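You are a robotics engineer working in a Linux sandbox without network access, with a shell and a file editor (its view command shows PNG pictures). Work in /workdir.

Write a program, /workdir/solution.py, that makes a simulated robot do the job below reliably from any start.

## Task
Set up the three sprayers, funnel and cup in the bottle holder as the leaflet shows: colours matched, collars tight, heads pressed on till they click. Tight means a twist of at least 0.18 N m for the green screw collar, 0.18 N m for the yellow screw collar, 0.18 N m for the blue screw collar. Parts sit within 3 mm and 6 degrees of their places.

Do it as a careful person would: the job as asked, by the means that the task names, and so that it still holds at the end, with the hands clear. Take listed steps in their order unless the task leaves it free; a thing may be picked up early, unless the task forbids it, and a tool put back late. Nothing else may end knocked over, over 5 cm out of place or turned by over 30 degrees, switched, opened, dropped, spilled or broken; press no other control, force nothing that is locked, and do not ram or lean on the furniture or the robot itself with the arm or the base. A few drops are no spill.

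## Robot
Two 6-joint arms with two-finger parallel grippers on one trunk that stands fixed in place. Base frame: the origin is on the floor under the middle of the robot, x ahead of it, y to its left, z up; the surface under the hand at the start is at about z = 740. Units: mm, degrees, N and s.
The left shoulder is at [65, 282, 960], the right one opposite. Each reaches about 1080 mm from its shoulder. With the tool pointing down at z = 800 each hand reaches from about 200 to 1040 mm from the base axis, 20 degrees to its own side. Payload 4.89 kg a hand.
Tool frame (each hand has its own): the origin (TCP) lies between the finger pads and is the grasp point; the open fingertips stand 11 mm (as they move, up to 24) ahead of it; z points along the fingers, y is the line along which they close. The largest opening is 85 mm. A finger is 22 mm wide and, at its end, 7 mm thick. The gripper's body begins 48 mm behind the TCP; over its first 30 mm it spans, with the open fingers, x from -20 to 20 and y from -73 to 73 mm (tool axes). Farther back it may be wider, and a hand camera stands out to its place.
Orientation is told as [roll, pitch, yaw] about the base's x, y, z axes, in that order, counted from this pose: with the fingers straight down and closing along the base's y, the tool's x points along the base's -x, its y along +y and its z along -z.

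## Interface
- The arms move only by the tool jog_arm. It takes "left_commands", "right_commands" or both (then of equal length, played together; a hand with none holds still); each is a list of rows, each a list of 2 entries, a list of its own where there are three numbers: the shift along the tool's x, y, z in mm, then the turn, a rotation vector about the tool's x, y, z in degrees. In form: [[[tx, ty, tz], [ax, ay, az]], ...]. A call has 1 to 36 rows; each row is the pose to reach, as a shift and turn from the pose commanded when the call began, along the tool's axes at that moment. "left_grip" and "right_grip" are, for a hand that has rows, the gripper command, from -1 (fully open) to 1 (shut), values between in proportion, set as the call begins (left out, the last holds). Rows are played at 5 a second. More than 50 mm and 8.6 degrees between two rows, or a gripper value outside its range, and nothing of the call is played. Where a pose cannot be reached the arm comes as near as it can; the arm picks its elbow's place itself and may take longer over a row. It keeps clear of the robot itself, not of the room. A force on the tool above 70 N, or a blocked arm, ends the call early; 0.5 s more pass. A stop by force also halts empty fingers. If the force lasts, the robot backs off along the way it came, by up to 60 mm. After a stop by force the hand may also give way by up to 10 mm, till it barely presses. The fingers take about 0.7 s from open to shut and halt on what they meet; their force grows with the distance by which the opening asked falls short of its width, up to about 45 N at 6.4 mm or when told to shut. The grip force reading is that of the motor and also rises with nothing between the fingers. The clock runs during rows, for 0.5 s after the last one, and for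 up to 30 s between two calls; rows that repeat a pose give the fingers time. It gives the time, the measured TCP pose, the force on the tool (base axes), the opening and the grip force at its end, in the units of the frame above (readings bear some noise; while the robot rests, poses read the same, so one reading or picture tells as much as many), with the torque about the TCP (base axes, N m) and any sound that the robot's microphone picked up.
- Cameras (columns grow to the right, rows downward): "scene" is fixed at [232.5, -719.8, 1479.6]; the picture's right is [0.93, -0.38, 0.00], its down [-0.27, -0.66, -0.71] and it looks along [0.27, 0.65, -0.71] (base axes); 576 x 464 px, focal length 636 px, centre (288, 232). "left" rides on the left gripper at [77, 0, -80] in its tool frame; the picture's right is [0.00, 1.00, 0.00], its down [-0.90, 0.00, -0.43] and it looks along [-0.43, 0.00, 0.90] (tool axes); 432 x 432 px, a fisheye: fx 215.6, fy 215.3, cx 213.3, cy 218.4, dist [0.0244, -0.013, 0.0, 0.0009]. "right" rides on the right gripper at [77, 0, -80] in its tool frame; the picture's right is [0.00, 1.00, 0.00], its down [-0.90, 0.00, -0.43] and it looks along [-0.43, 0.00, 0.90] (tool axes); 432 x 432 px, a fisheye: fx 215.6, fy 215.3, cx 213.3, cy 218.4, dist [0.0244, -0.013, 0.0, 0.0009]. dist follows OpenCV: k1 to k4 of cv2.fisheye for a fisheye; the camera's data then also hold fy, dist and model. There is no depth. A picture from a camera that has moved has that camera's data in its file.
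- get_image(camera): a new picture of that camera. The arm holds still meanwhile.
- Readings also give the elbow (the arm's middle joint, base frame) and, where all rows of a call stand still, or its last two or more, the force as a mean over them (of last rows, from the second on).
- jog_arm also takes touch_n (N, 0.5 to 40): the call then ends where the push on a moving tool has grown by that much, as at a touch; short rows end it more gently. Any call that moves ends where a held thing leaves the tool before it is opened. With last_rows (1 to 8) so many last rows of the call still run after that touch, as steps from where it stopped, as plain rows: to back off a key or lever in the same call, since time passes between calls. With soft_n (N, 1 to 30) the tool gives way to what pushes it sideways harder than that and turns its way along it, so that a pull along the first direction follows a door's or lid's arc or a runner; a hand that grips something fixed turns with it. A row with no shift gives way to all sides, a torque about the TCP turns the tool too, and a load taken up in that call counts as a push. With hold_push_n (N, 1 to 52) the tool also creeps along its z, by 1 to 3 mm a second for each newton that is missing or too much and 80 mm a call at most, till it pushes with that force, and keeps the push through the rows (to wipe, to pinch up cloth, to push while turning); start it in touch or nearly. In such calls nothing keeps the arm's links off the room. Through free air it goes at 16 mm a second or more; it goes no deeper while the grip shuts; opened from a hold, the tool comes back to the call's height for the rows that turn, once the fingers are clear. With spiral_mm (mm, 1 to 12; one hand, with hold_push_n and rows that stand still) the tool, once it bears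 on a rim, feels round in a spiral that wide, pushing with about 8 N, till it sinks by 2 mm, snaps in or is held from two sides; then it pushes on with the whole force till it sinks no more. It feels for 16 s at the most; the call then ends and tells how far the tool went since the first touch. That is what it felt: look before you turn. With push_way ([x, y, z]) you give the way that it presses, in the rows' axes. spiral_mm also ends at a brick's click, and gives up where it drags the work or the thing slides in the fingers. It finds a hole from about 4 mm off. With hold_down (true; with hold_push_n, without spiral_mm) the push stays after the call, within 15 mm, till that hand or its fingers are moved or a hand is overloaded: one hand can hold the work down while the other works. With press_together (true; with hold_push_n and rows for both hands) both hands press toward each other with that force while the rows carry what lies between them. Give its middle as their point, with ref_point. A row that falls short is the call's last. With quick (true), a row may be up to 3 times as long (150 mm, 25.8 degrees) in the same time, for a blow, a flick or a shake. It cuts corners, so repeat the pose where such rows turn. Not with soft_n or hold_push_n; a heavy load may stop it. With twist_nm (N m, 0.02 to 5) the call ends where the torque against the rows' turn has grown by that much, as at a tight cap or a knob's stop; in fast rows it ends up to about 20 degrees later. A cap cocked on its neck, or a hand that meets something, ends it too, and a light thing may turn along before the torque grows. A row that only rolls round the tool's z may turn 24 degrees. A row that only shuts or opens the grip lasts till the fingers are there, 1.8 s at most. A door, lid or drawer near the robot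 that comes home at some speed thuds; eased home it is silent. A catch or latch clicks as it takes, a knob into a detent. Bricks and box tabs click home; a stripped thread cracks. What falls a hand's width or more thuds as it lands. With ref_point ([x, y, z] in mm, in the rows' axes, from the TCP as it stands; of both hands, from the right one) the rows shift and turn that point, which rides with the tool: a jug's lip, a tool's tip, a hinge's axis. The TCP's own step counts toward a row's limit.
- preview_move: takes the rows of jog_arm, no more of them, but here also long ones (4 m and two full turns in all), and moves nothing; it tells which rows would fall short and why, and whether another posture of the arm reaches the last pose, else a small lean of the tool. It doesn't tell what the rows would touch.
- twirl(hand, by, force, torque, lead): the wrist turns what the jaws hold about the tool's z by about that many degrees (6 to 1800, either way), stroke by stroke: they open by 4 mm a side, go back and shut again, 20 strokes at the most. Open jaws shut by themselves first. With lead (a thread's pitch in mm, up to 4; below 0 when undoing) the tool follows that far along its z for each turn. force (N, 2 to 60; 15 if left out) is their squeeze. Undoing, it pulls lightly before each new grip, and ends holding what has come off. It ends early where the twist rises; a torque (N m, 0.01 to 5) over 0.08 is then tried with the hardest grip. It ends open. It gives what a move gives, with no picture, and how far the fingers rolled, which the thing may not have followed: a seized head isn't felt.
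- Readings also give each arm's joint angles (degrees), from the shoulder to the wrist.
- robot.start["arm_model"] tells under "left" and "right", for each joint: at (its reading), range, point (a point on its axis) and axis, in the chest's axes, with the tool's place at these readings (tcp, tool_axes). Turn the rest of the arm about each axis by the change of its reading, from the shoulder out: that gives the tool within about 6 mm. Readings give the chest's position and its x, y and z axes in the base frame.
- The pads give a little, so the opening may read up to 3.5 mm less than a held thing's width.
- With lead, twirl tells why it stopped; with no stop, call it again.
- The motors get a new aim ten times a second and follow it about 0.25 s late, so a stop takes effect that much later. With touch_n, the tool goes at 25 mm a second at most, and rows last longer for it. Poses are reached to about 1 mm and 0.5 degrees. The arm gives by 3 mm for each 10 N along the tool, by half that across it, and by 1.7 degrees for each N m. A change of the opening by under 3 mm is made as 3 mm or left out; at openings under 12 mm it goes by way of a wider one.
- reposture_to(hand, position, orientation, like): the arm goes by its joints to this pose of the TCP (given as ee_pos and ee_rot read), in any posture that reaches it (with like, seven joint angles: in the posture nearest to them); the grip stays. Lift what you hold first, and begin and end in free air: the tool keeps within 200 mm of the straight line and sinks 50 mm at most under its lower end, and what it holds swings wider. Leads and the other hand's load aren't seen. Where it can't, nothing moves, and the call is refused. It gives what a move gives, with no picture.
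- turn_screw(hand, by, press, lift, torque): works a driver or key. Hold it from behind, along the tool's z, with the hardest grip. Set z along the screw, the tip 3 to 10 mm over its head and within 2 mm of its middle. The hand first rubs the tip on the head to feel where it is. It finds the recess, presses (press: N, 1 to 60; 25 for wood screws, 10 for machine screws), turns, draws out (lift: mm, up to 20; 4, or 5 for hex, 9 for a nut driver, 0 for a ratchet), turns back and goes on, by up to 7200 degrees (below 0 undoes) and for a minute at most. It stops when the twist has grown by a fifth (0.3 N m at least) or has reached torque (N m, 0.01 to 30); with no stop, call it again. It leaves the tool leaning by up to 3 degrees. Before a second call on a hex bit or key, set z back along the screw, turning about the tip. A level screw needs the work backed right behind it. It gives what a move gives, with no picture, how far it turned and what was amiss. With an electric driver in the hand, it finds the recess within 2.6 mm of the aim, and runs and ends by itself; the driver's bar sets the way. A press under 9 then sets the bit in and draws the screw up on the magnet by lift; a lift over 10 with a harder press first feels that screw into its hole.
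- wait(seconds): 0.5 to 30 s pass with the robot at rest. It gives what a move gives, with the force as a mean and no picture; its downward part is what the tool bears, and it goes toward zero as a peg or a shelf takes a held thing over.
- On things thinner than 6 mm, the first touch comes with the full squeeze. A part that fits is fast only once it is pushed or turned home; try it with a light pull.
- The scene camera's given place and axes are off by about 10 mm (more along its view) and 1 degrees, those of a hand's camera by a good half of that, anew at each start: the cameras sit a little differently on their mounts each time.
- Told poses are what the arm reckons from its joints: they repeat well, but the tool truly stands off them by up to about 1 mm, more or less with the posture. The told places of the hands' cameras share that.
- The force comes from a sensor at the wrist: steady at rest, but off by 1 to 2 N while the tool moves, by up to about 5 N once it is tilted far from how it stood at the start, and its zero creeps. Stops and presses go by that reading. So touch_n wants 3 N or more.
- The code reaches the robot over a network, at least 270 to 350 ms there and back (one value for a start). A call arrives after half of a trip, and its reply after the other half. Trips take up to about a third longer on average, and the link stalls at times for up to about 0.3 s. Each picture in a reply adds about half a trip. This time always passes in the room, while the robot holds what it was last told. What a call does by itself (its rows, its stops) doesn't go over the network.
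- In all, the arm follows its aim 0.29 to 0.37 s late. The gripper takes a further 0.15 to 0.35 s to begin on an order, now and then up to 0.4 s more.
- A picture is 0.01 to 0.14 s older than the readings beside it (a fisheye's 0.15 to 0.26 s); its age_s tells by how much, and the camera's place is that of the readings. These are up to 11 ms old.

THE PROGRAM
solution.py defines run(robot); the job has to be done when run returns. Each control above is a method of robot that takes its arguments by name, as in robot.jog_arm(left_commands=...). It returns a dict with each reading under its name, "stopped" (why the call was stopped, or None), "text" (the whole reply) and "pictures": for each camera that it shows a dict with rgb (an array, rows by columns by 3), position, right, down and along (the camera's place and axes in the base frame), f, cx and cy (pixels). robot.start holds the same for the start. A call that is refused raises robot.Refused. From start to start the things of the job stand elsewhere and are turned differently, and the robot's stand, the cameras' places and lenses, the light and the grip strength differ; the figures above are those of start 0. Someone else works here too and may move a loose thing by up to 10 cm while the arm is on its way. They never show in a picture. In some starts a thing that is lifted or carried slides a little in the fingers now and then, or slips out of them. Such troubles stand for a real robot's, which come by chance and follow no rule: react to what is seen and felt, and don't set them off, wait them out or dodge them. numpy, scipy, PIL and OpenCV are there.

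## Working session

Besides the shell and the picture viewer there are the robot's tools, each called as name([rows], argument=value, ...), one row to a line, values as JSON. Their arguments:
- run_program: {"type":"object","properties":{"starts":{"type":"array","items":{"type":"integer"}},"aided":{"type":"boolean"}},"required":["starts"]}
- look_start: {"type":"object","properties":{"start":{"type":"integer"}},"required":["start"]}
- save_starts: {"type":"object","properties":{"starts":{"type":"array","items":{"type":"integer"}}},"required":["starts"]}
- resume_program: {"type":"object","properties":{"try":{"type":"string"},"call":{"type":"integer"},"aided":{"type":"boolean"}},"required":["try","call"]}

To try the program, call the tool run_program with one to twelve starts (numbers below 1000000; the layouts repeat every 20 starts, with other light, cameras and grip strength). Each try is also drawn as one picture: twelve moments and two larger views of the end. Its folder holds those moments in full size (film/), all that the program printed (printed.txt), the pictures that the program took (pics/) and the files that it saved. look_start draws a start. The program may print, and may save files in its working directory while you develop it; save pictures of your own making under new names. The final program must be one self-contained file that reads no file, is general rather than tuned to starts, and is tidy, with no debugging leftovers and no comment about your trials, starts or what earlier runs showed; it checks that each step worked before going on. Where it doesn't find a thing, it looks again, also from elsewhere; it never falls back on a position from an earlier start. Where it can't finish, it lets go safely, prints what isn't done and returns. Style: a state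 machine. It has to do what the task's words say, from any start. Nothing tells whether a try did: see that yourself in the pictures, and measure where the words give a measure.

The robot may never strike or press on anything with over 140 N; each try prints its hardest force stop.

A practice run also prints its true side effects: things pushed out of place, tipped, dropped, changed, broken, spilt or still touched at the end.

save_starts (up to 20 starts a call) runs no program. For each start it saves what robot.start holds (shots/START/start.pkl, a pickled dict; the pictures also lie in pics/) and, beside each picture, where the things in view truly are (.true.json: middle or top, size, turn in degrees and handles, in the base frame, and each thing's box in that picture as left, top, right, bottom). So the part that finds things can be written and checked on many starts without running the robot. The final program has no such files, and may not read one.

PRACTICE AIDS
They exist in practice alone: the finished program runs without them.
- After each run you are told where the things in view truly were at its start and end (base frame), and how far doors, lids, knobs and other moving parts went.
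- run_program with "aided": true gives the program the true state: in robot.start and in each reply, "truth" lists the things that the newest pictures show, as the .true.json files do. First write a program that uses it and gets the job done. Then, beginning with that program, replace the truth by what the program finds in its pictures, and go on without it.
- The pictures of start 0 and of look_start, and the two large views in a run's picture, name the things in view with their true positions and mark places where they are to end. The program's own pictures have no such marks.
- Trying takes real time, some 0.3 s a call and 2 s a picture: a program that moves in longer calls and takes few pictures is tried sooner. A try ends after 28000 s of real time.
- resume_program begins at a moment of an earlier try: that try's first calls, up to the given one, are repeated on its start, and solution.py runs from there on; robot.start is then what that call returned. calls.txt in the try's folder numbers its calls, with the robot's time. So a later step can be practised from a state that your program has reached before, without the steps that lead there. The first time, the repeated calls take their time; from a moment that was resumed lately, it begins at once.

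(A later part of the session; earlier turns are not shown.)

run_program(starts=[3,4,7,8,10,11,12,14,16,17], aided=true)

```text
start 3: the program ran to its end; ended at 1481 s after 469 calls; force stops 0; side effects: none; picture: runs/026_start3/film.png
truly, at the start (base frame, mm): green bottle middle [766.0, 58.0, 800.0], turned -78.0 degrees; green neck ring middle [515.0, 97.0, 745.0], turned -97.0 degrees; dip tube middle [681.0, 304.0, 811.0], turned -86.0 degrees; yellow bottle middle [886.0, 324.0, 800.0], turned -9.0 degrees; yellow neck ring middle [392.0, 152.0, 745.0], turned 24.0 degrees; dip tube middle [738.0, 308.0, 811.0], turned -86.0 degrees; blue bottle middle [764.0, 208.0, 800.0], turned -32.0 degrees; blue neck ring middle [591.0, 166.0, 745.0], turned -94.0 degrees; dip tube middle [795.0, 312.0, 811.0], turned -86.0 degrees; dosing cup middle [391.0, -274.0, 768.0], turned -44.0 degrees; small red funnel middle [594.0, 290.0, 771.0], turned -50.0 degrees; green screw collar middle [477.0, -59.0, 757.0], turned -131.0 degrees; green spray head middle [681.0, -229.0, 796.0], turned -96.0 degrees; yellow screw collar middle [436.0, -120.0, 757.0], turned 80.0 degrees; yellow spray head middle [532.0, -213.0, 796.0], turned -96.0 degrees; blue screw collar middle [479.0, 166.0, 757.0], turned -87.0 degrees
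truly, at the end (base frame, mm): green bottle middle [680.0, 90.0, 806.0], turned -90.0 degrees; green neck ring middle [680.0, 90.0, 849.0], turned -95.0 degrees; yellow bottle middle [680.0, 0.0, 806.0], turned 1.0 degrees; yellow neck ring middle [680.0, 0.0, 849.0], turned 11.0 degrees; blue bottle middle [680.0, -90.0, 806.0], turned 2.0 degrees; blue neck ring middle [680.0, -90.0, 849.0], turned -135.0 degrees; dosing cup middle [614.0, 45.0, 774.0], turned -14.0 degrees; small red funnel middle [613.0, -45.0, 782.0], turned -80.0 degrees; green screw collar middle [680.0, 90.0, 874.0], turned -23.0 degrees; green spray head middle [680.0, 79.0, 897.0], turned -90.0 degrees; yellow screw collar middle [680.0, 0.0, 874.0], turned 62.0 degrees; yellow spray head middle [680.0, -10.0, 897.0], turned -90.0 degrees; blue screw collar middle [680.0, -90.0, 874.0], turned -141.0 degrees; blue spray head middle [680.0, -101.0, 897.0], turned -90.0 degrees; vacuum motor unit middle [580.0, -450.0, 808.0], turned -90.0 degrees; new filter middle [500.0, -560.0, 770.0], turned -90.0 degrees
The yellow screw collar is not in the fingers.
The green screw collar is not in the fingers.
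The green spray head is not in the fingers.
The green spray head is not in the fingers.
The sprayer set is complete.

start 4: the program ran to its end; ended at 1665 s after 507 calls; force stops 0; side effects: none; picture: runs/026_start4/film.png
truly, at the start (base frame, mm): green bottle middle [765.0, 187.0, 800.0], turned 117.0 degrees; green neck ring middle [419.0, 327.0, 745.0], turned 59.0 degrees; dip tube middle [658.0, 350.0, 811.0], turned -90.0 degrees; yellow bottle middle [880.0, 354.0, 800.0], turned 97.0 degrees; yellow neck ring middle [480.0, 171.0, 745.0], turned 161.0 degrees; dip tube middle [715.0, 350.0, 811.0], turned -90.0 degrees; blue bottle middle [341.0, 180.0, 800.0], turned 79.0 degrees; blue neck ring middle [509.0, -89.0, 745.0], turned 19.0 degrees; dip tube middle [772.0, 350.0, 811.0], turned -90.0 degrees; dosing cup middle [519.0, 104.0, 768.0], turned -155.0 degrees; small red funnel middle [568.0, 370.0, 771.0], turned -37.0 degrees; green screw collar middle [515.0, 29.0, 757.0], turned -81.0 degrees; green spray head middle [661.0, -177.0, 796.0], turned -84.0 degrees; yellow screw collar middle [407.0, 18.0, 757.0], turned 158.0 degrees; yellow spray head middle [511.0, -192.0, 796.0], turned -84.0 degrees; blue screw collar middle [434.0, 93.0, 757.0], turned -148.0 degrees
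truly, at the end (base frame, mm): green bottle middle [679.0, 139.0, 806.0], turned 90.0 degrees; green neck ring middle [679.0, 140.0, 849.0], turned 45.0 degrees; yellow bottle middle [679.0, 50.0, 806.0], turned 90.0 degrees; yellow neck ring middle [679.0, 51.0, 849.0], turned 161.0 degrees; blue bottle middle [679.0, -39.0, 806.0], turned 90.0 degrees; blue neck ring middle [679.0, -40.0, 849.0], turned 50.0 degrees; dosing cup middle [614.0, 95.0, 774.0], turned -154.0 degrees; small red funnel middle [613.0, 5.0, 782.0], turned -81.0 degrees; green screw collar middle [679.0, 139.0, 874.0], turned -83.0 degrees; green spray head middle [680.0, 129.0, 897.0], turned -90.0 degrees; yellow screw collar middle [679.0, 50.0, 874.0], turned 153.0 degrees; yellow spray head middle [680.0, 39.0, 897.0], turned -90.0 degrees; blue screw collar middle [679.0, -39.0, 874.0], turned -163.0 degrees; blue spray head middle [679.0, -50.0, 897.0], turned -90.0 degrees; vacuum motor unit middle [580.0, -400.0, 808.0], turned -90.0 degrees; new filter middle [500.0, -510.0, 770.0], turned -90.0 degrees
The blue neck ring is not in the fingers.
The green dip tube is not in the fingers.
The green screw collar is not in the fingers.
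The blue spray head is not in the fingers.
The green spray head is no longer where it was.
The sprayer set is complete.

start 7: the program ran to its end; ended at 3076 s after 801 calls; force stops 0; side effects: none; picture: runs/026_start7/film.png
truly, at the start (base frame, mm): green bottle middle [797.0, 185.0, 800.0], turned 4.0 degrees; green neck ring middle [615.0, 186.0, 745.0], turned -12.0 degrees; dip tube middle [816.0, 352.0, 811.0], turned -108.0 degrees; yellow bottle middle [683.0, 304.0, 800.0], turned 40.0 degrees; yellow neck ring middle [565.0, -116.0, 745.0], turned 140.0 degrees; dip tube middle [870.0, 334.0, 811.0], turned -108.0 degrees; blue bottle middle [795.0, 45.0, 800.0], turned 113.0 degrees; blue neck ring middle [416.0, -118.0, 745.0], turned 119.0 degrees; dip tube middle [925.0, 317.0, 811.0], turned -108.0 degrees; dosing cup middle [467.0, -207.0, 768.0], turned -98.0 degrees; small red funnel middle [539.0, 186.0, 771.0], turned -80.0 degrees; green screw collar middle [612.0, -25.0, 757.0], turned 140.0 degrees; green spray head middle [820.0, -168.0, 796.0], turned -78.0 degrees; yellow screw collar middle [422.0, 179.0, 757.0], turned -34.0 degrees; yellow spray head middle [673.0, -200.0, 796.0], turned -78.0 degrees; blue screw collar middle [550.0, -193.0, 757.0], turned -11.0 degrees
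truly, at the end (base frame, mm): green bottle middle [730.0, 140.0, 806.0], turned 2.0 degrees; green neck ring middle [730.0, 140.0, 849.0], turned -10.0 degrees; yellow bottle middle [730.0, 50.0, 806.0], turned 91.0 degrees; yellow neck ring middle [730.0, 50.0, 849.0], turned 156.0 degrees; blue bottle middle [730.0, -40.0, 806.0], turned 91.0 degrees; blue neck ring middle [730.0, -40.0, 849.0], turned 105.0 degrees; dosing cup middle [663.0, 96.0, 774.0], turned -79.0 degrees; small red funnel middle [663.0, 5.0, 782.0], turned -131.0 degrees; green screw collar middle [730.0, 140.0, 874.0], turned 118.0 degrees; green spray head middle [730.0, 130.0, 897.0], turned -90.0 degrees; yellow screw collar middle [730.0, 50.0, 874.0], turned -54.0 degrees; yellow spray head middle [731.0, 40.0, 897.0], turned -90.0 degrees; blue screw collar middle [730.0, -40.0, 874.0], turned -27.0 degrees; blue spray head middle [730.0, -51.0, 897.0], turned -89.0 degrees; new filter middle [550.0, -510.0, 770.0], turned -90.0 degrees; vacuum motor unit middle [630.0, -400.0, 808.0], turned -90.0 degrees
The green bottle is not in the fingers.
The yellow bottle is not in the fingers.
The yellow bottle is not in the fingers.
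The blue dip tube is not in the fingers.
The green dip tube is not in the fingers.
The green dip tube is not in the fingers.
The blue dip tube has slid in the fingers.
The yellow screw collar is not in the fingers.
The yellow spray head is not in the fingers.
The yellow spray head has slid in the fingers.
The sprayer set is complete.

start 8: the program ran to its end; ended at 2335 s after 670 calls; force stops 0; side effects: none; picture: runs/026_start8/film.png
truly, at the start (base frame, mm): green bottle middle [514.0, 181.0, 800.0], turned -85.0 degrees; green neck ring middle [812.0, 92.0, 745.0], turned -142.0 degrees; dip tube middle [702.0, 317.0, 811.0], turned -66.0 degrees; yellow bottle middle [787.0, 187.0, 800.0], turned 17.0 degrees; yellow neck ring middle [470.0, 350.0, 745.0], turned 173.0 degrees; dip tube middle [754.0, 341.0, 811.0], turned -66.0 degrees; blue bottle middle [615.0, 194.0, 800.0], turned -148.0 degrees; blue neck ring middle [551.0, 62.0, 745.0], turned 38.0 degrees; dip tube middle [806.0, 365.0, 811.0], turned -66.0 degrees; dosing cup middle [535.0, -311.0, 768.0], turned -3.0 degrees; small red funnel middle [442.0, 151.0, 771.0], turned 179.0 degrees; green screw collar middle [797.0, -108.0, 757.0], turned 26.0 degrees; green spray head middle [801.0, -220.0, 796.0], turned -94.0 degrees; yellow screw collar middle [501.0, -39.0, 757.0], turned -41.0 degrees; yellow spray head middle [652.0, -211.0, 796.0], turned -94.0 degrees; blue screw collar middle [490.0, -127.0, 757.0], turned -95.0 degrees
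truly, at the end (base frame, mm): green bottle middle [730.0, 140.0, 806.0], turned -89.0 degrees; green neck ring middle [730.0, 141.0, 849.0], turned -148.0 degrees; yellow bottle middle [729.0, 51.0, 806.0], turned 0.0 degrees; yellow neck ring middle [729.0, 51.0, 849.0], turned 164.0 degrees; blue bottle middle [731.0, -39.0, 806.0], turned 180.0 degrees; blue neck ring middle [731.0, -40.0, 849.0], turned -163.0 degrees; dosing cup middle [664.0, 94.0, 774.0], turned 27.0 degrees; small red funnel middle [663.0, 5.0, 782.0], turned 167.0 degrees; green screw collar middle [730.0, 140.0, 874.0], turned 8.0 degrees; green spray head middle [730.0, 129.0, 897.0], turned -89.0 degrees; yellow screw collar middle [729.0, 51.0, 874.0], turned -45.0 degrees; yellow spray head middle [729.0, 40.0, 897.0], turned -90.0 degrees; blue screw collar middle [731.0, -39.0, 874.0], turned -114.0 degrees; blue spray head middle [731.0, -51.0, 897.0], turned -90.0 degrees; new filter middle [550.0, -510.0, 770.0], turned -90.0 degrees; vacuum motor unit middle [630.0, -400.0, 808.0], turned -90.0 degrees
The green bottle has slid in the fingers.
The yellow neck ring is not in the fingers.
The green neck ring is not in the fingers.
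The blue neck ring is not in the fingers.
The blue spray head is not in the fingers.
The yellow spray head is not in the fingers.
The blue spray head is not in the fingers.
The blue spray head is not in the fingers.
The sprayer set is complete.

start 10: the program ran to its end; ended at 5346 s after 1292 calls; force stops 0; side effects: none; picture: runs/026_start10/film.png
truly, at the start (base frame, mm): green bottle middle [461.0, 49.0, 800.0], turned 162.0 degrees; green neck ring middle [503.0, -64.0, 745.0], turned -102.0 degrees; dip tube middle [606.0, 279.0, 811.0], turned -77.0 degrees; yellow bottle middle [761.0, -25.0, 800.0], turned 21.0 degrees; yellow neck ring middle [387.0, 21.0, 745.0], turned 73.0 degrees; dip tube middle [661.0, 293.0, 811.0], turned -77.0 degrees; blue bottle middle [795.0, 276.0, 800.0], turned 162.0 degrees; blue neck ring middle [383.0, -93.0, 745.0], turned 148.0 degrees; dip tube middle [717.0, 306.0, 811.0], turned -77.0 degrees; dosing cup middle [399.0, -221.0, 768.0], turned 135.0 degrees; small red funnel middle [553.0, 176.0, 771.0], turned 65.0 degrees; green screw collar middle [755.0, -269.0, 757.0], turned 24.0 degrees; green spray head middle [662.0, -240.0, 796.0], turned -105.0 degrees; yellow screw collar middle [535.0, 105.0, 757.0], turned -29.0 degrees; yellow spray head middle [517.0, -202.0, 796.0], turned -105.0 degrees; blue screw collar middle [717.0, 157.0, 757.0], turned -164.0 degrees
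truly, at the end (base frame, mm): green bottle middle [681.0, 91.0, 806.0], turned 180.0 degrees; green neck ring middle [680.0, 91.0, 849.0], turned -93.0 degrees; yellow bottle middle [680.0, 0.0, 806.0], turned 1.0 degrees; yellow neck ring middle [679.0, 0.0, 849.0], turned 84.0 degrees; blue bottle middle [680.0, -89.0, 806.0], turned -180.0 degrees; blue neck ring middle [680.0, -89.0, 849.0], turned 132.0 degrees; dip tube middle [677.0, 145.0, 795.0], turned -52.0 degrees; dosing cup middle [613.0, 45.0, 774.0], turned 149.0 degrees; small red funnel middle [613.0, -45.0, 782.0], turned 35.0 degrees; green screw collar middle [755.0, -269.0, 757.0], turned 24.0 degrees; green spray head middle [679.0, -238.0, 796.0], turned -107.0 degrees; yellow screw collar middle [680.0, 0.0, 874.0], turned -63.0 degrees; yellow spray head middle [680.0, -11.0, 897.0], turned -90.0 degrees; blue screw collar middle [680.0, -89.0, 874.0], turned 112.0 degrees; blue spray head middle [485.0, -214.0, 754.0], turned 80.0 degrees; vacuum motor unit middle [580.0, -450.0, 808.0], turned -90.0 degrees
The funnel is not in the fingers.
The green dip tube is not in the fingers.
The blue dip tube is not in the fingers.
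GAVE UP the green dip tube was not found
The hand met something on its way to the blue screw collar.
The blue spray head is not in the fingers.
The blue spray head has slid in the fingers.
GAVE UP the blue spray head cannot be brought to its place
The sprayer set is complete.

start 11: the program ran to its end; ended at 2012 s after 609 calls; force stops 0; side effects: none; picture: runs/026_start11/film.png
truly, at the start (base frame, mm): green bottle middle [759.0, -33.0, 800.0], turned -90.0 degrees; green neck ring middle [502.0, 326.0, 745.0], turned -20.0 degrees; dip tube middle [661.0, 289.0, 811.0], turned -72.0 degrees; yellow bottle middle [387.0, 191.0, 800.0], turned -155.0 degrees; yellow neck ring middle [493.0, 155.0, 745.0], turned -84.0 degrees; dip tube middle [716.0, 306.0, 811.0], turned -72.0 degrees; blue bottle middle [414.0, 278.0, 800.0], turned -140.0 degrees; blue neck ring middle [761.0, 198.0, 745.0], turned 98.0 degrees; dip tube middle [770.0, 323.0, 811.0], turned -72.0 degrees; dosing cup middle [557.0, -325.0, 768.0], turned 136.0 degrees; small red funnel middle [427.0, -83.0, 771.0], turned -159.0 degrees; green screw collar middle [479.0, -284.0, 757.0], turned 155.0 degrees; green spray head middle [773.0, -194.0, 796.0], turned -88.0 degrees; yellow screw collar middle [318.0, -106.0, 757.0], turned -5.0 degrees; yellow spray head middle [623.0, -200.0, 796.0], turned -88.0 degrees; blue screw collar middle [737.0, 56.0, 757.0], turned 130.0 degrees
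truly, at the end (base frame, mm): green bottle middle [680.0, 90.0, 806.0], turned 180.0 degrees; green neck ring middle [680.0, 89.0, 849.0], turned -80.0 degrees; yellow bottle middle [679.0, 0.0, 806.0], turned -179.0 degrees; yellow neck ring middle [679.0, 0.0, 849.0], turned -97.0 degrees; blue bottle middle [681.0, -89.0, 806.0], turned 180.0 degrees; blue neck ring middle [681.0, -89.0, 849.0], turned 68.0 degrees; dosing cup middle [612.0, 44.0, 774.0], turned -163.0 degrees; small red funnel middle [613.0, -45.0, 782.0], turned -161.0 degrees; green screw collar middle [680.0, 90.0, 874.0], turned 66.0 degrees; green spray head middle [680.0, 79.0, 897.0], turned -90.0 degrees; yellow screw collar middle [679.0, 0.0, 874.0], turned -16.0 degrees; yellow spray head middle [680.0, -10.0, 897.0], turned -90.0 degrees; blue screw collar middle [681.0, -89.0, 874.0], turned 125.0 degrees; blue spray head middle [681.0, -100.0, 897.0], turned -90.0 degrees; vacuum motor unit middle [580.0, -450.0, 808.0], turned -90.0 degrees; new filter middle [500.0, -560.0, 770.0], turned -90.0 degrees
The green bottle is not in the fingers.
The hand met something on its way to the green bottle.
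The green neck ring is not in the fingers.
The green screw collar is not in the fingers.
The blue spray head is not in the fingers.
The yellow spray head is no longer where it was.
The sprayer set is complete.

start 12: the program ran to its end; ended at 1136 s after 368 calls; force stops 0; side effects: none; picture: runs/026_start12/film.png
truly, at the start (base frame, mm): green bottle middle [729.0, 174.0, 800.0], turned -175.0 degrees; green neck ring middle [813.0, 2.0, 745.0], turned -96.0 degrees; dip tube middle [719.0, 261.0, 811.0], turned -82.0 degrees; yellow bottle middle [798.0, 118.0, 800.0], turned -96.0 degrees; yellow neck ring middle [375.0, 78.0, 745.0], turned 67.0 degrees; dip tube middle [776.0, 269.0, 811.0], turned -82.0 degrees; blue bottle middle [538.0, 291.0, 800.0], turned 77.0 degrees; blue neck ring middle [529.0, 97.0, 745.0], turned -39.0 degrees; dip tube middle [832.0, 277.0, 811.0], turned -82.0 degrees; dosing cup middle [573.0, -1.0, 768.0], turned 58.0 degrees; small red funnel middle [721.0, -46.0, 777.0], turned 81.0 degrees; green screw collar middle [828.0, -164.0, 757.0], turned -14.0 degrees; green spray head middle [824.0, -273.0, 796.0], turned -86.0 degrees; yellow screw collar middle [568.0, -265.0, 757.0], turned 47.0 degrees; yellow spray head middle [674.0, -283.0, 796.0], turned -86.0 degrees; blue screw collar middle [812.0, -88.0, 757.0], turned 60.0 degrees
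truly, at the end (base frame, mm): green bottle middle [730.0, 40.0, 806.0], turned -90.0 degrees; green neck ring middle [729.0, 40.0, 849.0], turned -111.0 degrees; dip tube middle [731.0, -140.0, 816.0], turned -120.0 degrees; yellow bottle middle [730.0, -50.0, 806.0], turned -89.0 degrees; yellow neck ring middle [729.0, -50.0, 849.0], turned 37.0 degrees; dip tube middle [730.0, 40.0, 816.0], turned -91.0 degrees; blue bottle middle [730.0, -140.0, 806.0], turned 91.0 degrees; blue neck ring middle [730.0, -140.0, 849.0], turned -53.0 degrees; dip tube middle [729.0, -50.0, 816.0], turned -106.0 degrees; dosing cup middle [663.0, -5.0, 774.0], turned 58.0 degrees; small red funnel middle [663.0, -95.0, 782.0], turned 77.0 degrees; green screw collar middle [730.0, 40.0, 874.0], turned -32.0 degrees; green spray head middle [730.0, 29.0, 897.0], turned -90.0 degrees; yellow screw collar middle [730.0, -50.0, 874.0], turned 45.0 degrees; yellow spray head middle [730.0, -61.0, 897.0], turned -90.0 degrees; blue screw collar middle [730.0, -140.0, 874.0], turned -81.0 degrees
The blue bottle is not in the fingers.
The sprayer set is complete.

start 14: the program ran to its end; ended at 1770 s after 546 calls; force stops 0; side effects: none; picture: runs/026_start14/film.png
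truly, at the start (base frame, mm): green bottle middle [765.0, 16.0, 800.0], turned 15.0 degrees; green neck ring middle [356.0, -166.0, 745.0], turned 125.0 degrees; dip tube middle [766.0, 165.0, 811.0], turned -82.0 degrees; yellow bottle middle [893.0, 273.0, 800.0], turned -67.0 degrees; yellow neck ring middle [340.0, -5.0, 745.0], turned 73.0 degrees; dip tube middle [823.0, 172.0, 811.0], turned -82.0 degrees; blue bottle middle [443.0, -10.0, 800.0], turned 154.0 degrees; blue neck ring middle [531.0, -265.0, 745.0], turned -50.0 degrees; dip tube middle [879.0, 180.0, 811.0], turned -82.0 degrees; dosing cup middle [490.0, -341.0, 768.0], turned -173.0 degrees; small red funnel middle [437.0, -113.0, 771.0], turned 15.0 degrees; green screw collar middle [739.0, -186.0, 757.0], turned -47.0 degrees; green spray head middle [763.0, -321.0, 796.0], turned -90.0 degrees; yellow screw collar middle [526.0, -180.0, 757.0], turned -168.0 degrees; yellow spray head middle [613.0, -322.0, 796.0], turned -90.0 degrees; blue screw collar middle [354.0, -298.0, 757.0], turned -67.0 degrees
truly, at the end (base frame, mm): green bottle middle [680.0, -10.0, 806.0], turned 1.0 degrees; green neck ring middle [680.0, -10.0, 849.0], turned 141.0 degrees; dip tube middle [680.0, -190.0, 816.0], turned -120.0 degrees; yellow bottle middle [680.0, -99.0, 806.0], turned 1.0 degrees; yellow neck ring middle [680.0, -100.0, 849.0], turned 45.0 degrees; dip tube middle [680.0, -99.0, 816.0], turned -102.0 degrees; blue bottle middle [680.0, -190.0, 806.0], turned 90.0 degrees; blue neck ring middle [679.0, -191.0, 849.0], turned -25.0 degrees; dip tube middle [680.0, -10.0, 816.0], turned -103.0 degrees; dosing cup middle [614.0, -55.0, 774.0], turned -157.0 degrees; small red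 funnel middle [613.0, -145.0, 782.0], turned -16.0 degrees; green screw collar middle [680.0, -10.0, 874.0], turned -46.0 degrees; green spray head middle [680.0, -20.0, 897.0], turned -90.0 degrees; yellow screw collar middle [680.0, -99.0, 874.0], turned 179.0 degrees; yellow spray head middle [680.0, -110.0, 897.0], turned -90.0 degrees; blue screw collar middle [680.0, -190.0, 874.0], turned -58.0 degrees
The blue neck ring is not in the fingers.
The blue screw collar is not in the fingers.
The yellow spray head is not in the fingers.
The sprayer set is complete.

start 16: the program ran to its end; ended at 1486 s after 440 calls; force stops 0; side effects: none; picture: runs/026_start16/film.png
truly, at the start (base frame, mm): green bottle middle [797.0, -48.0, 800.0], turned -110.0 degrees; green neck ring middle [596.0, 17.0, 745.0], turned 85.0 degrees; dip tube middle [738.0, 375.0, 811.0], turned -111.0 degrees; yellow bottle middle [796.0, 127.0, 800.0], turned 98.0 degrees; yellow neck ring middle [620.0, 371.0, 745.0], turned 150.0 degrees; dip tube middle [791.0, 355.0, 811.0], turned -111.0 degrees; blue bottle middle [601.0, 89.0, 800.0], turned -27.0 degrees; blue neck ring middle [543.0, 226.0, 745.0], turned -82.0 degrees; dip tube middle [844.0, 334.0, 811.0], turned -111.0 degrees; dosing cup middle [534.0, -201.0, 768.0], turned 61.0 degrees; small red funnel middle [411.0, 49.0, 771.0], turned -6.0 degrees; green screw collar middle [660.0, 237.0, 757.0], turned 68.0 degrees; green spray head middle [753.0, -168.0, 796.0], turned -85.0 degrees; yellow screw collar middle [468.0, 160.0, 757.0], turned -108.0 degrees; yellow spray head middle [604.0, -181.0, 796.0], turned -85.0 degrees; blue screw collar middle [561.0, -68.0, 757.0], turned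 -123.0 degrees
truly, at the end (base frame, mm): green bottle middle [729.0, 140.0, 806.0], turned -90.0 degrees; green neck ring middle [729.0, 140.0, 849.0], turned 85.0 degrees; yellow bottle middle [730.0, 50.0, 806.0], turned 92.0 degrees; yellow neck ring middle [730.0, 51.0, 849.0], turned 122.0 degrees; blue bottle middle [730.0, -40.0, 806.0], turned -89.0 degrees; blue neck ring middle [729.0, -40.0, 849.0], turned -50.0 degrees; dip tube middle [730.0, -39.0, 816.0], turned -152.0 degrees; dosing cup middle [664.0, 95.0, 774.0], turned 76.0 degrees; small red funnel middle [663.0, 5.0, 782.0], turned -6.0 degrees; green screw collar middle [729.0, 140.0, 874.0], turned 34.0 degrees; green spray head middle [729.0, 129.0, 897.0], turned -90.0 degrees; yellow screw collar middle [730.0, 50.0, 874.0], turned -119.0 degrees; yellow spray head middle [730.0, 40.0, 897.0], turned -90.0 degrees; blue screw collar middle [730.0, -40.0, 874.0], turned -142.0 degrees; blue spray head middle [730.0, -50.0, 897.0], turned -90.0 degrees; new filter middle [550.0, -510.0, 770.0], turned -90.0 degrees
The blue bottle is not in the fingers.
The green bottle has slid in the fingers.
The yellow spray head is not in the fingers.
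The sprayer set is complete.

start 17: the program ran to its end; ended at 1390 s after 440 calls; force stops 0; side effects: none; picture: runs/026_start17/film.png
truly, at the start (base frame, mm): green bottle middle [628.0, 136.0, 800.0], turned -11.0 degrees; green neck ring middle [536.0, 44.0, 745.0], turned 131.0 degrees; dip tube middle [807.0, 293.0, 811.0], turned -100.0 degrees; yellow bottle middle [719.0, 209.0, 800.0], turned -104.0 degrees; yellow neck ring middle [821.0, 201.0, 745.0], turned 178.0 degrees; dip tube middle [863.0, 283.0, 811.0], turned -100.0 degrees; blue bottle middle [508.0, 244.0, 800.0], turned -2.0 degrees; blue neck ring middle [707.0, 288.0, 745.0], turned 176.0 degrees; dip tube middle [919.0, 273.0, 811.0], turned -100.0 degrees; dosing cup middle [530.0, -271.0, 768.0], turned 88.0 degrees; small red funnel middle [541.0, 165.0, 771.0], turned 136.0 degrees; green screw collar middle [842.0, -74.0, 757.0], turned -78.0 degrees; green spray head middle [821.0, -231.0, 796.0], turned -94.0 degrees; yellow screw collar middle [645.0, -14.0, 757.0], turned 82.0 degrees; yellow spray head middle [672.0, -221.0, 796.0], turned -94.0 degrees; blue screw collar middle [558.0, -68.0, 757.0], turned 48.0 degrees
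truly, at the end (base frame, mm): green bottle middle [780.0, 91.0, 806.0], turned -1.0 degrees; green neck ring middle [779.0, 91.0, 849.0], turned 146.0 degrees; yellow bottle middle [780.0, 1.0, 806.0], turned -89.0 degrees; yellow neck ring middle [780.0, 1.0, 849.0], turned 120.0 degrees; dip tube middle [780.0, 1.0, 816.0], turned 10.0 degrees; blue bottle middle [780.0, -90.0, 806.0], turned -89.0 degrees; blue neck ring middle [780.0, -90.0, 849.0], turned 147.0 degrees; dosing cup middle [713.0, 44.0, 774.0], turned 116.0 degrees; small red funnel middle [713.0, -45.0, 782.0], turned 122.0 degrees; green screw collar middle [780.0, 91.0, 874.0], turned -54.0 degrees; green spray head middle [780.0, 80.0, 897.0], turned -90.0 degrees; yellow screw collar middle [780.0, 1.0, 874.0], turned 64.0 degrees; yellow spray head middle [780.0, -10.0, 897.0], turned -89.0 degrees; blue screw collar middle [780.0, -90.0, 874.0], turned 35.0 degrees; blue spray head middle [780.0, -101.0, 897.0], turned -90.0 degrees; vacuum motor unit middle [680.0, -450.0, 808.0], turned -90.0 degrees
The cup is not in the fingers.
The yellow bottle is not in the fingers.
The yellow dip tube is not in the fingers.
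The sprayer set is complete.
```

```bash
cd /workdir; ls; ls runs | tail -30; wc -l dev/src/*.py; cat dev/build.sh
```

```text
dev
pics
runs
shots
solution.py
start0
v
022_start13
022_start15
022_start18
022_start19
022_start2
022_start5
022_start6
022_start9
023_start2
024_start10
024_start11
024_start12
024_start14
024_start16
024_start17
024_start3
024_start4
024_start7
024_start8
025_start7
026_start10
026_start11
026_start12
026_start14
026_start16
026_start17
026_start3
026_start4
026_start7
026_start8
   13 dev/src/00_head.py
  191 dev/src/10_geometry.py
  133 dev/src/20_shapes.py
  344 dev/src/30_vision.py
  143 dev/src/35_search.py
  292 dev/src/40_world.py
  131 dev/src/50_arms.py
  238 dev/src/60_plan.py
  389 dev/src/70_job.py
 1874 total
#!/bin/bash
# build.sh [trace|final] [extra files]
cd /workdir; cat dev/src/*.py > dev/lib.py
if [ "$1" = trace ]; then shift; cat dev/lib.py dev/trace.py "$@" > solution.py; fi
if [ "$1" = final ]; then cp dev/lib.py solution.py; fi
```

```bash
cd /workdir; cat dev/src/70_job.py
```

```text
# ---------------------------------------------------------------- the job

class State(Enum):
    SURVEY = auto()
    CHOOSE = auto()
    SEARCH = auto()
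    APPROACH = auto()
    GRIP = auto()
    CARRY = auto()
    ALIGN = auto()
    INSERT = auto()
    PRESS = auto()
    RELEASE = auto()
    CHECK = auto()
    TIGHTEN = auto()
    INSPECT = auto()
    LEAVE = auto()
    DONE = auto()


class GiveUp(Exception):
    """The job cannot be finished."""


SURVEY_HEIGHT = 1035.0
SURVEY_SPOTS = [(480, 330), (650, 330), (810, 330), (810, 110), (650, 110), (480, 110)]
HOLDER_LOOKS = [(-85, 280, 0), (0, 260, 0), (85, 280, 0), (0, 300, -20), (0, 280, 15)]
AIM_OFFSETS = [(0, 0, 0), (1.5, 0, 0), (-1.5, 0, 0), (0, 1.5, 0), (0, -1.5, 0)]  # for one try after another
BY_TOUCH = {"step": 10, "touch_n": 12}
MOST_TRIES = 12


class Job:
    """The state machine: each state is a method that does one step, checks it and names the next state."""

    def __init__(self, robot):
        self.robot, self.world = robot, World()
        self.arms = [Arm(robot, "left"), Arm(robot, "right")]
        self.part = self.plan = None
        self.held = None  # the held part's pose in the tool's frame
        self.sighted = self.tracing = None  # that pose and the part's outline, as the camera made them out
        self.misses = 0  # how often the held part has come down on the rim
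        self.bumped = False  # whether a hand has run into something unknown

    def step(self, state):
        try:
            return getattr(self, state.name.lower())()
        except (GiveUp, self.robot.Refused) as reason:
            print(f"Stopping: {reason}")
            return State.DONE if state is State.LEAVE else State.LEAVE

    # -- moving and looking

    def use(self, arm):
        """Makes this the working arm; the other one gets out of the way."""
        for other in self.arms:
            if other is not arm and not other.at(other.rest) and not any(self.travel(other, other.rest) for _ in range(2)):
                raise GiveUp(f"the {other.side} arm cannot get out of the way")
        self.arm = arm

    def travel(self, arm, goal, opening=None):
        """Passes over all that is known and comes down by touch; after a bump it goes by touch all the way."""
        load = None if self.held is None else self.part
        way = plan_route(self.world, arm, goal, load, self.held)
        pace = BY_TOUCH if self.bumped else {"step": 40 if load is None else 25}
        arrived = arm.go(*way, opening=opening, **pace) and (arm.at(goal) or arm.go(goal, **BY_TOUCH))
        if not arrived and (load is None or self.holding()):
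            arm.barred.append(goal)
            self.bumped = self.bumped or bool(arm.reply["stopped"])
        return arrived

    def look_from(self, pose):
        self.travel(self.arm, pose)
        return self.arm.look()

    def look_around(self, point, steep=False):
        """Pictures of a point from all the sides that an arm can get to; steep ones see down between tall things."""
        yaws, lean = ((-135, -80, 0, 80), 10) if steep else ((-120, -45, 45, 120), -15)

        def lookouts(arm):
            poses = [next((pose for distance, pitch in ((280, lean), (280, 0), (340, -10), (340, 10), (420, 0))
                           for pose in [lookout(point, yaw, distance, pitch)] if np.isfinite(arm.strain(pose))
                           and self.world.crowding(arm.body(pose, WIDEST), 20) == 0), None) for yaw in yaws]
            return sorted((pose for pose in poses if pose is not None), key=arm.roll)

        self.use(max(self.arms, key=lambda arm: len(lookouts(arm)) + 0.5 * (arm is self.arm)))
        return [self.look_from(pose) for pose in lookouts(self.arm)]

    # -- the held part

    def holding(self):
        return -4.5 < self.arm.opening - self.plan.hold.width < 3

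    def left_to_go(self):
        """How far the held part is above its goal."""
        return (self.arm.pose @ self.held - self.plan.goal)[2, 3]

    def on_rim(self):
        return self.plan.place.depth and self.holding() and self.left_to_go() > self.part.kind.slack

    def over_goal(self, height):
        return shifted(self.plan.goal, height * Z + AIM_OFFSETS[self.misses]) @ invert(self.held)

    def turn_back(self):
        """Makes the place from which the part was taken its goal."""
        plan, self.misses = self.plan, 0
        plan.goal, plan.place = plan.start, Place(plan.start[None], depth=self.part.kind.depth)

    def draw_out(self):
        """Lifts the part out of its place, to aim anew."""
        self.arm.go(shifted(self.arm.aim, (self.plan.place.depth + 14 - self.left_to_go()) * Z), step=10)
        return State.ALIGN if self.holding() else self.lost()

    def fit_held(self, outline, view, guess, spread):
        """The held part's pose in the tool's frame, and how many edge points bear it out.

        Between the pads the part can only slide, mostly downwards, and pivot; spread tells how far (mm, degrees).
        """
        pads = view.tool @ frame(apply(self.held, self.plan.hold.middle), swing(Z, unit(view.tool[2, :3] * (1, 0, 1))))
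        spreads = np.maximum(np.array([0.25, 0, 1, 0, 1.5, 0]) * spread, 0.2)
        pose, (edges,) = fit_pose(outline, view.tool @ guess, [view], spreads, (4, 3, 2, 2), about=pads)
        return invert(view.tool) @ pose, edges.support()

    def trace_held(self, view):
        self.sighted = self.fit_held(self.part.shape, view, self.held, 1)[0]
        self.tracing = Tracing(view, self.part.shape, view.tool @ self.sighted)

    def follow_slide(self, view):
        """Finds out whether the part has slid in the fingers since it was last seen, and allows for that."""
        middle, down = apply(self.sighted, self.plan.hold.middle), -view.tool[2, :3] * (1, 0, 1)
        still = self.fit_held(self.tracing, view, self.sighted, 0)[1]
        pose, moved = max((self.fit_held(self.tracing, view, shifted(turned(self.sighted, angle * Y, middle), slide * down), 2)
                           for slide in (0, 4, 8, 12) for angle in (0, -6, 6, -12, 12, -20, 20)), key=lambda fit: fit[1])
        slid = moved - still > max(15, 0.12 * len(self.tracing.points))
        if slid:
            print(f"The {self.part.name} has slid in the fingers.")
            self.held, self.sighted = pose @ invert(self.sighted) @ self.held, pose
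        self.part.pose = view.tool @ self.held
        return slid

    def let_go(self):
        """Opens the fingers where they are and lifts them clear."""
        self.held = None
        self.arm.grip(self.plan.opening)
        self.arm.go(shifted(self.arm.aim, HOVER * Z), step=20)

    def lost(self):
        print(f"The {self.part.name} is not in the fingers.")
        self.part.pose, self.part.missing = self.arm.pose @ self.held, True
        self.let_go()
        return State.CHOOSE

    # -- states

    def survey(self):
        """Pictures the table, finds the holder, checks the cameras against it and takes stock."""
        world, views = self.world, []
        for arm in self.arms:
            self.use(arm)
            views += [self.look_from(tool_pose((x, y * arm.sign, SURVEY_HEIGHT), 0)) for x, y in SURVEY_SPOTS]
            learn_table_tint(arm.camera, views)
        volume = ColourVolume(views, (400, -350), (950, 350))
        for guess in volume.candidates(HOLDER.only_marks(HUES), spins(1, step=10), 2):
            top, close = apply(guess, HOLDER_TOP * Z), []
            for arm in reversed(self.arms):
                self.use(arm)
                arm.camera.correction = frame()
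                poses = [lookout(top, *look) for look in HOLDER_LOOKS]
                close += [self.look_from(pose) for pose in poses if np.isfinite(arm.strain(pose))]
            pose, scores = fit_cameras(close + nearest_views(views, top, 4), guess)
            if np.percentile(scores, 15) > FOUND:
                world.holder.pose, world.holder.missing = pose, False
                for arm in self.arms:
                    arm.camera.margin = 2.0
                world.take_stock(views + close)
                if any(thing.missing for thing in world.stands + world.parts):
                    world.take_stock(views + close)  # it is known by now what hides what
                world.map_clutter(views + close)
                return State.CHOOSE
        raise GiveUp("the holder was not found")

    def choose(self):
        """Takes the leaflet's first unfinished step, and in it the part that is easiest to get at."""
        world = self.world
        self.part = next((part for part in world.parts if part.missing), None)
        if self.part is not None:
            return State.SEARCH
        due = next((due for kinds in LEAFLET_STEPS
                    if (due := [part for part in world.parts if part.kind in kinds and not part.done])), None)
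        if due is None:
            return State.INSPECT
        for self.part in due:
            if self.part.kind is not HEADS and self.part.tries and world.seated(self.part):
                self.part.done = self.part.kind is not COLLARS
                return State.CHOOSE if self.part.done else State.TIGHTEN
        self.part, self.plan = plan_next(world, self.arms, due)
        self.part.tries += 1
        if np.isinf(self.plan.cost) or self.part.tries > MOST_TRIES:
            raise GiveUp(f"the {self.part.name} cannot be brought to its place")
        self.part.pose, self.part.done = self.plan.start, False
        return State.APPROACH

    def search(self):
        """Looks for a missing part where it was last seen, then everywhere; a doubtful sighting gets a second look."""
        world, part = self.world, self.part
        last = world.holder.middle if part.pose is None else part.middle
        spots = sorted(table_grid((380, 610, 840), (-390, -130, 130, 390)).reshape(-1, 3),
                       key=lambda spot: np.linalg.norm(spot - last))
        for spot in [last] + spots:
            views = self.look_around(np.append(spot[:2], TABLE + 20))
            doubted = [other for other in world.parts if not other.done or other.kind is BOTTLES and spot is not last]
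            world.recheck(world.stands + doubted, views)
            pose, score = world.take_stock(views, spot, part).get(part, (None, 0))
            if score > HINT and (score < SURE or np.linalg.norm((apply(pose, part.shape.centre) - spot)[:2]) > 70):
                part.pose, part.missing = pose, True
                world.take_stock(views + self.look_around(part.middle, steep=True), part.middle, part)
            if not part.missing:
                return State.CHOOSE
        raise GiveUp(f"the {part.name} was not found")

    def approach(self):
        """Hovers over the part and looks where exactly it is now."""
        part, plan = self.part, self.plan
        self.use(plan.arm)
        if not self.travel(self.arm, shifted(part.pose @ plan.grasp, HOVER * Z), plan.opening):
            return State.CHOOSE
        pose, score = self.world.measure(part, part.pose, [self.arm.look()], 4)
        if score < 0.35:
            print(f"The {part.name} is no longer where it was.")
            part.missing, part.doubts = True, part.doubts + (part.middle,)
            return State.CHOOSE
        moved, part.pose = distance_between(part.pose, pose), pose
        return State.GRIP if np.all(moved < (6, 10)) else State.CHOOSE

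    def grip(self):
        part, plan, arm = self.part, self.plan, self.arm
        tool = part.pose @ plan.grasp
        if not arm.go(shifted(tool, (HOVER - 15) * Z), tool, step=5, touch_n=6) and not arm.at(tool):
            print(f"The hand met something on its way to the {part.name}.")
            arm.go(shifted(tool, HOVER * Z), step=20)
            arm.barred.append(tool)
            part.missing = True
            return State.CHOOSE
        arm.grip(0)
        miss = invert(tool) @ arm.pose
        self.held = invert(plan.grasp @ frame(miss[:3, 3] * (1, 0, 1), turn(turn_vector(miss[:3, :3]) * Y)))
        if not self.holding():
            return self.lost()
        self.trace_held(arm.look())
        plan.start, self.misses = part.pose, 0
        on_its_stem = part.kind is HEADS and plan.place.final and np.all(distance_between(part.pose, plan.goal) < (7, 12))
        return State.PRESS if on_its_stem else State.CARRY

    def carry(self):
        """Lifts the part and takes it over its goal; if the way stays barred it brings the part back."""
        part, plan, arm = self.part, self.plan, self.arm
        part.rolled, part.clicked = 0.0, False
        for attempt in range(4):
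            if attempt == 2:
                self.turn_back()
            if arm.go(shifted(arm.aim, 30 * Z), step=12) and not upright(part.pose):
                arm.go(way_out(self.world, arm, part, self.held), step=12)
            arrived = self.holding() and self.travel(arm, self.over_goal(plan.place.depth + 14))
            if not self.holding():
                return self.lost()
            if arrived:
                return State.ALIGN
        raise GiveUp(f"the {part.name} cannot be carried")

    def align(self):
        """Sees how the part sits in the fingers and where exactly it has to go."""
        view = self.arm.look()
        self.follow_slide(view)
        if self.plan.place.final:
            seat = self.world.sight_seat(self.part, view)
            if seat is None:
                print(f"The bottle for the {self.part.name} is not in its place.")
                self.turn_back()
                return State.CARRY
            self.plan.goal = frame(seat, self.plan.goal[:3, :3])
        return State.INSERT

    def insert(self):
        """Lowers the part by touch; if it stands on the rim it feels for the opening, and then aims a little aside."""
        place, arm = self.plan.place, self.arm
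        arm.go(self.over_goal(place.depth + 8), self.over_goal(-8), step=4, touch_n=6)
        if self.on_rim():
            arm.go(self.over_goal(-8), step=4, touch_n=6)
        if self.on_rim():
            arm.push_down(9, spiral_mm=5)
            if not arm.reply["stopped"]:
                arm.go(self.over_goal(self.left_to_go()), step=2)  # takes off the sideways load
        if not self.holding():
            return self.lost()
        if self.on_rim() and self.misses + 1 < len(AIM_OFFSETS):
            self.misses += 1
            return self.draw_out()
        if self.on_rim() and place.final:
            self.turn_back()
            return State.CARRY
        return State.PRESS if self.part.kind is HEADS and place.final else State.RELEASE

    def press(self):
        """Sets a head straight on its stem and presses it on till it clicks."""
        part, arm = self.part, self.arm
        if self.follow_slide(arm.look()) and part.tries < MOST_TRIES / 2:
            part.tries += 1
            return self.draw_out()
        arm.go(frame((arm.aim @ self.held)[:3, 3], self.plan.goal[:3, :3]) @ invert(self.held), step=2)
        for force in (20, 32):
            arm.go(shifted(arm.aim, -24 * Z), step=2, touch_n=force)
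            part.done = part.clicked = part.clicked or "snap" in arm.reply["text"] or "click" in arm.reply["text"]
            if part.done:
                break
        return State.RELEASE

    def release(self):
        self.part.pose = self.arm.pose @ self.held
        self.let_go()
        return State.CHECK

    def check(self):
        """Looks whether the part has stayed where it was put; if in doubt it is looked for from all sides."""
        part = self.part
        felt = (part.pose - self.plan.goal)[2, 3]
        part.pose, score = self.world.measure(part, self.plan.goal, [self.arm.look()], 2)
        if not part.done:
            part.missing = score < FOUND or not -7 < felt < 3 or not upright(part.pose) or (
                self.plan.place.final and (part.kind is HEADS or not self.world.seated(part)))
        return State.CHOOSE

    def tighten(self):
        """Screws a collar down till its twist is well over what counts as tight."""
        part = self.part
        part.tries += 1
        hold = COLLARS.holds[0]
        plans = [Plan(0, arm, hold, grasp_on(part, hold, 0, [frame()])[0]) for arm in self.arms]
        for plan in plans:
            plan.cost, plan.start = easiest(self.world, part, plan, likenesses(part, frame(part.pose[:3, 3])), np.inf)
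        self.plan = plan = min(plans, key=lambda plan: plan.cost + 0.3 * (plan.arm is not self.arm))
        if np.isinf(plan.cost) or part.tries > MOST_TRIES:
            raise GiveUp(f"the {part.name} cannot be tightened")
        self.use(plan.arm)
        arm, tool = plan.arm, plan.start @ plan.grasp
        if not (self.travel(arm, shifted(tool, 35 * Z), plan.opening) and arm.go(tool, step=5, touch_n=6)):
            part.missing = True
        else:
            arm.twirl(1400, force=15, torque=COLLAR_TWIST, lead=THREAD_LEAD)
            part.rolled += arm.reply["fingers rolled"]
            firm = "rose to the torque" in (arm.reply["stopped"] or "")
            part.done = firm and part.rolled > FEWEST_DEGREES
            if part.done:
                part.pose = shifted(part.pose, (TABLE + TIGHT_COLLAR - part.pose[2, 3]) * Z)
            elif firm:
                print(f"The {part.name} has jammed on its thread.")
                arm.twirl(-part.rolled - 120, force=30, lead=-THREAD_LEAD)
                part.rolled, part.missing = 0.0, True
        self.let_go()
        part.pose = self.world.measure(part, part.pose, [arm.look()], 2)[0]
        return State.CHOOSE

    def inspect(self):
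        """Looks the whole set over once more; a head that leans is taken in hand again."""
        world = self.world
        views = self.look_around(world.holder.middle + 60 * Z)
        world.recheck(world.parts, views)
        for head in (part for part in world.parts if part.kind is HEADS and part.done):
            head.pose = world.measure(head, world.measure(head, head.pose, views, 3, True)[0], views, 2, True)[0]
            head.done = distance_between(head.pose, world.seat(head))[1] < (3.5 if head.tries < 4 else 6)
        return State.LEAVE if all(part.done for part in world.parts) else State.CHOOSE

    def leave(self):
        """Sets down what may still be held, takes both hands clear and reports."""
        undone = [part.name for part in self.world.parts if not part.done]
        print("Not done: " + ", ".join(undone) if undone else "The sprayer set is complete.")
        if self.held is not None:
            self.arm.go(shifted(self.arm.aim, (TABLE - self.arm.aim[2, 3]) * Z), step=5, touch_n=5)
            self.let_go()
        self.use(None)
        return State.DONE


def run(robot):
    job, state = Job(robot), State.SURVEY
    while state is not State.DONE:
        state = job.step(state)
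```

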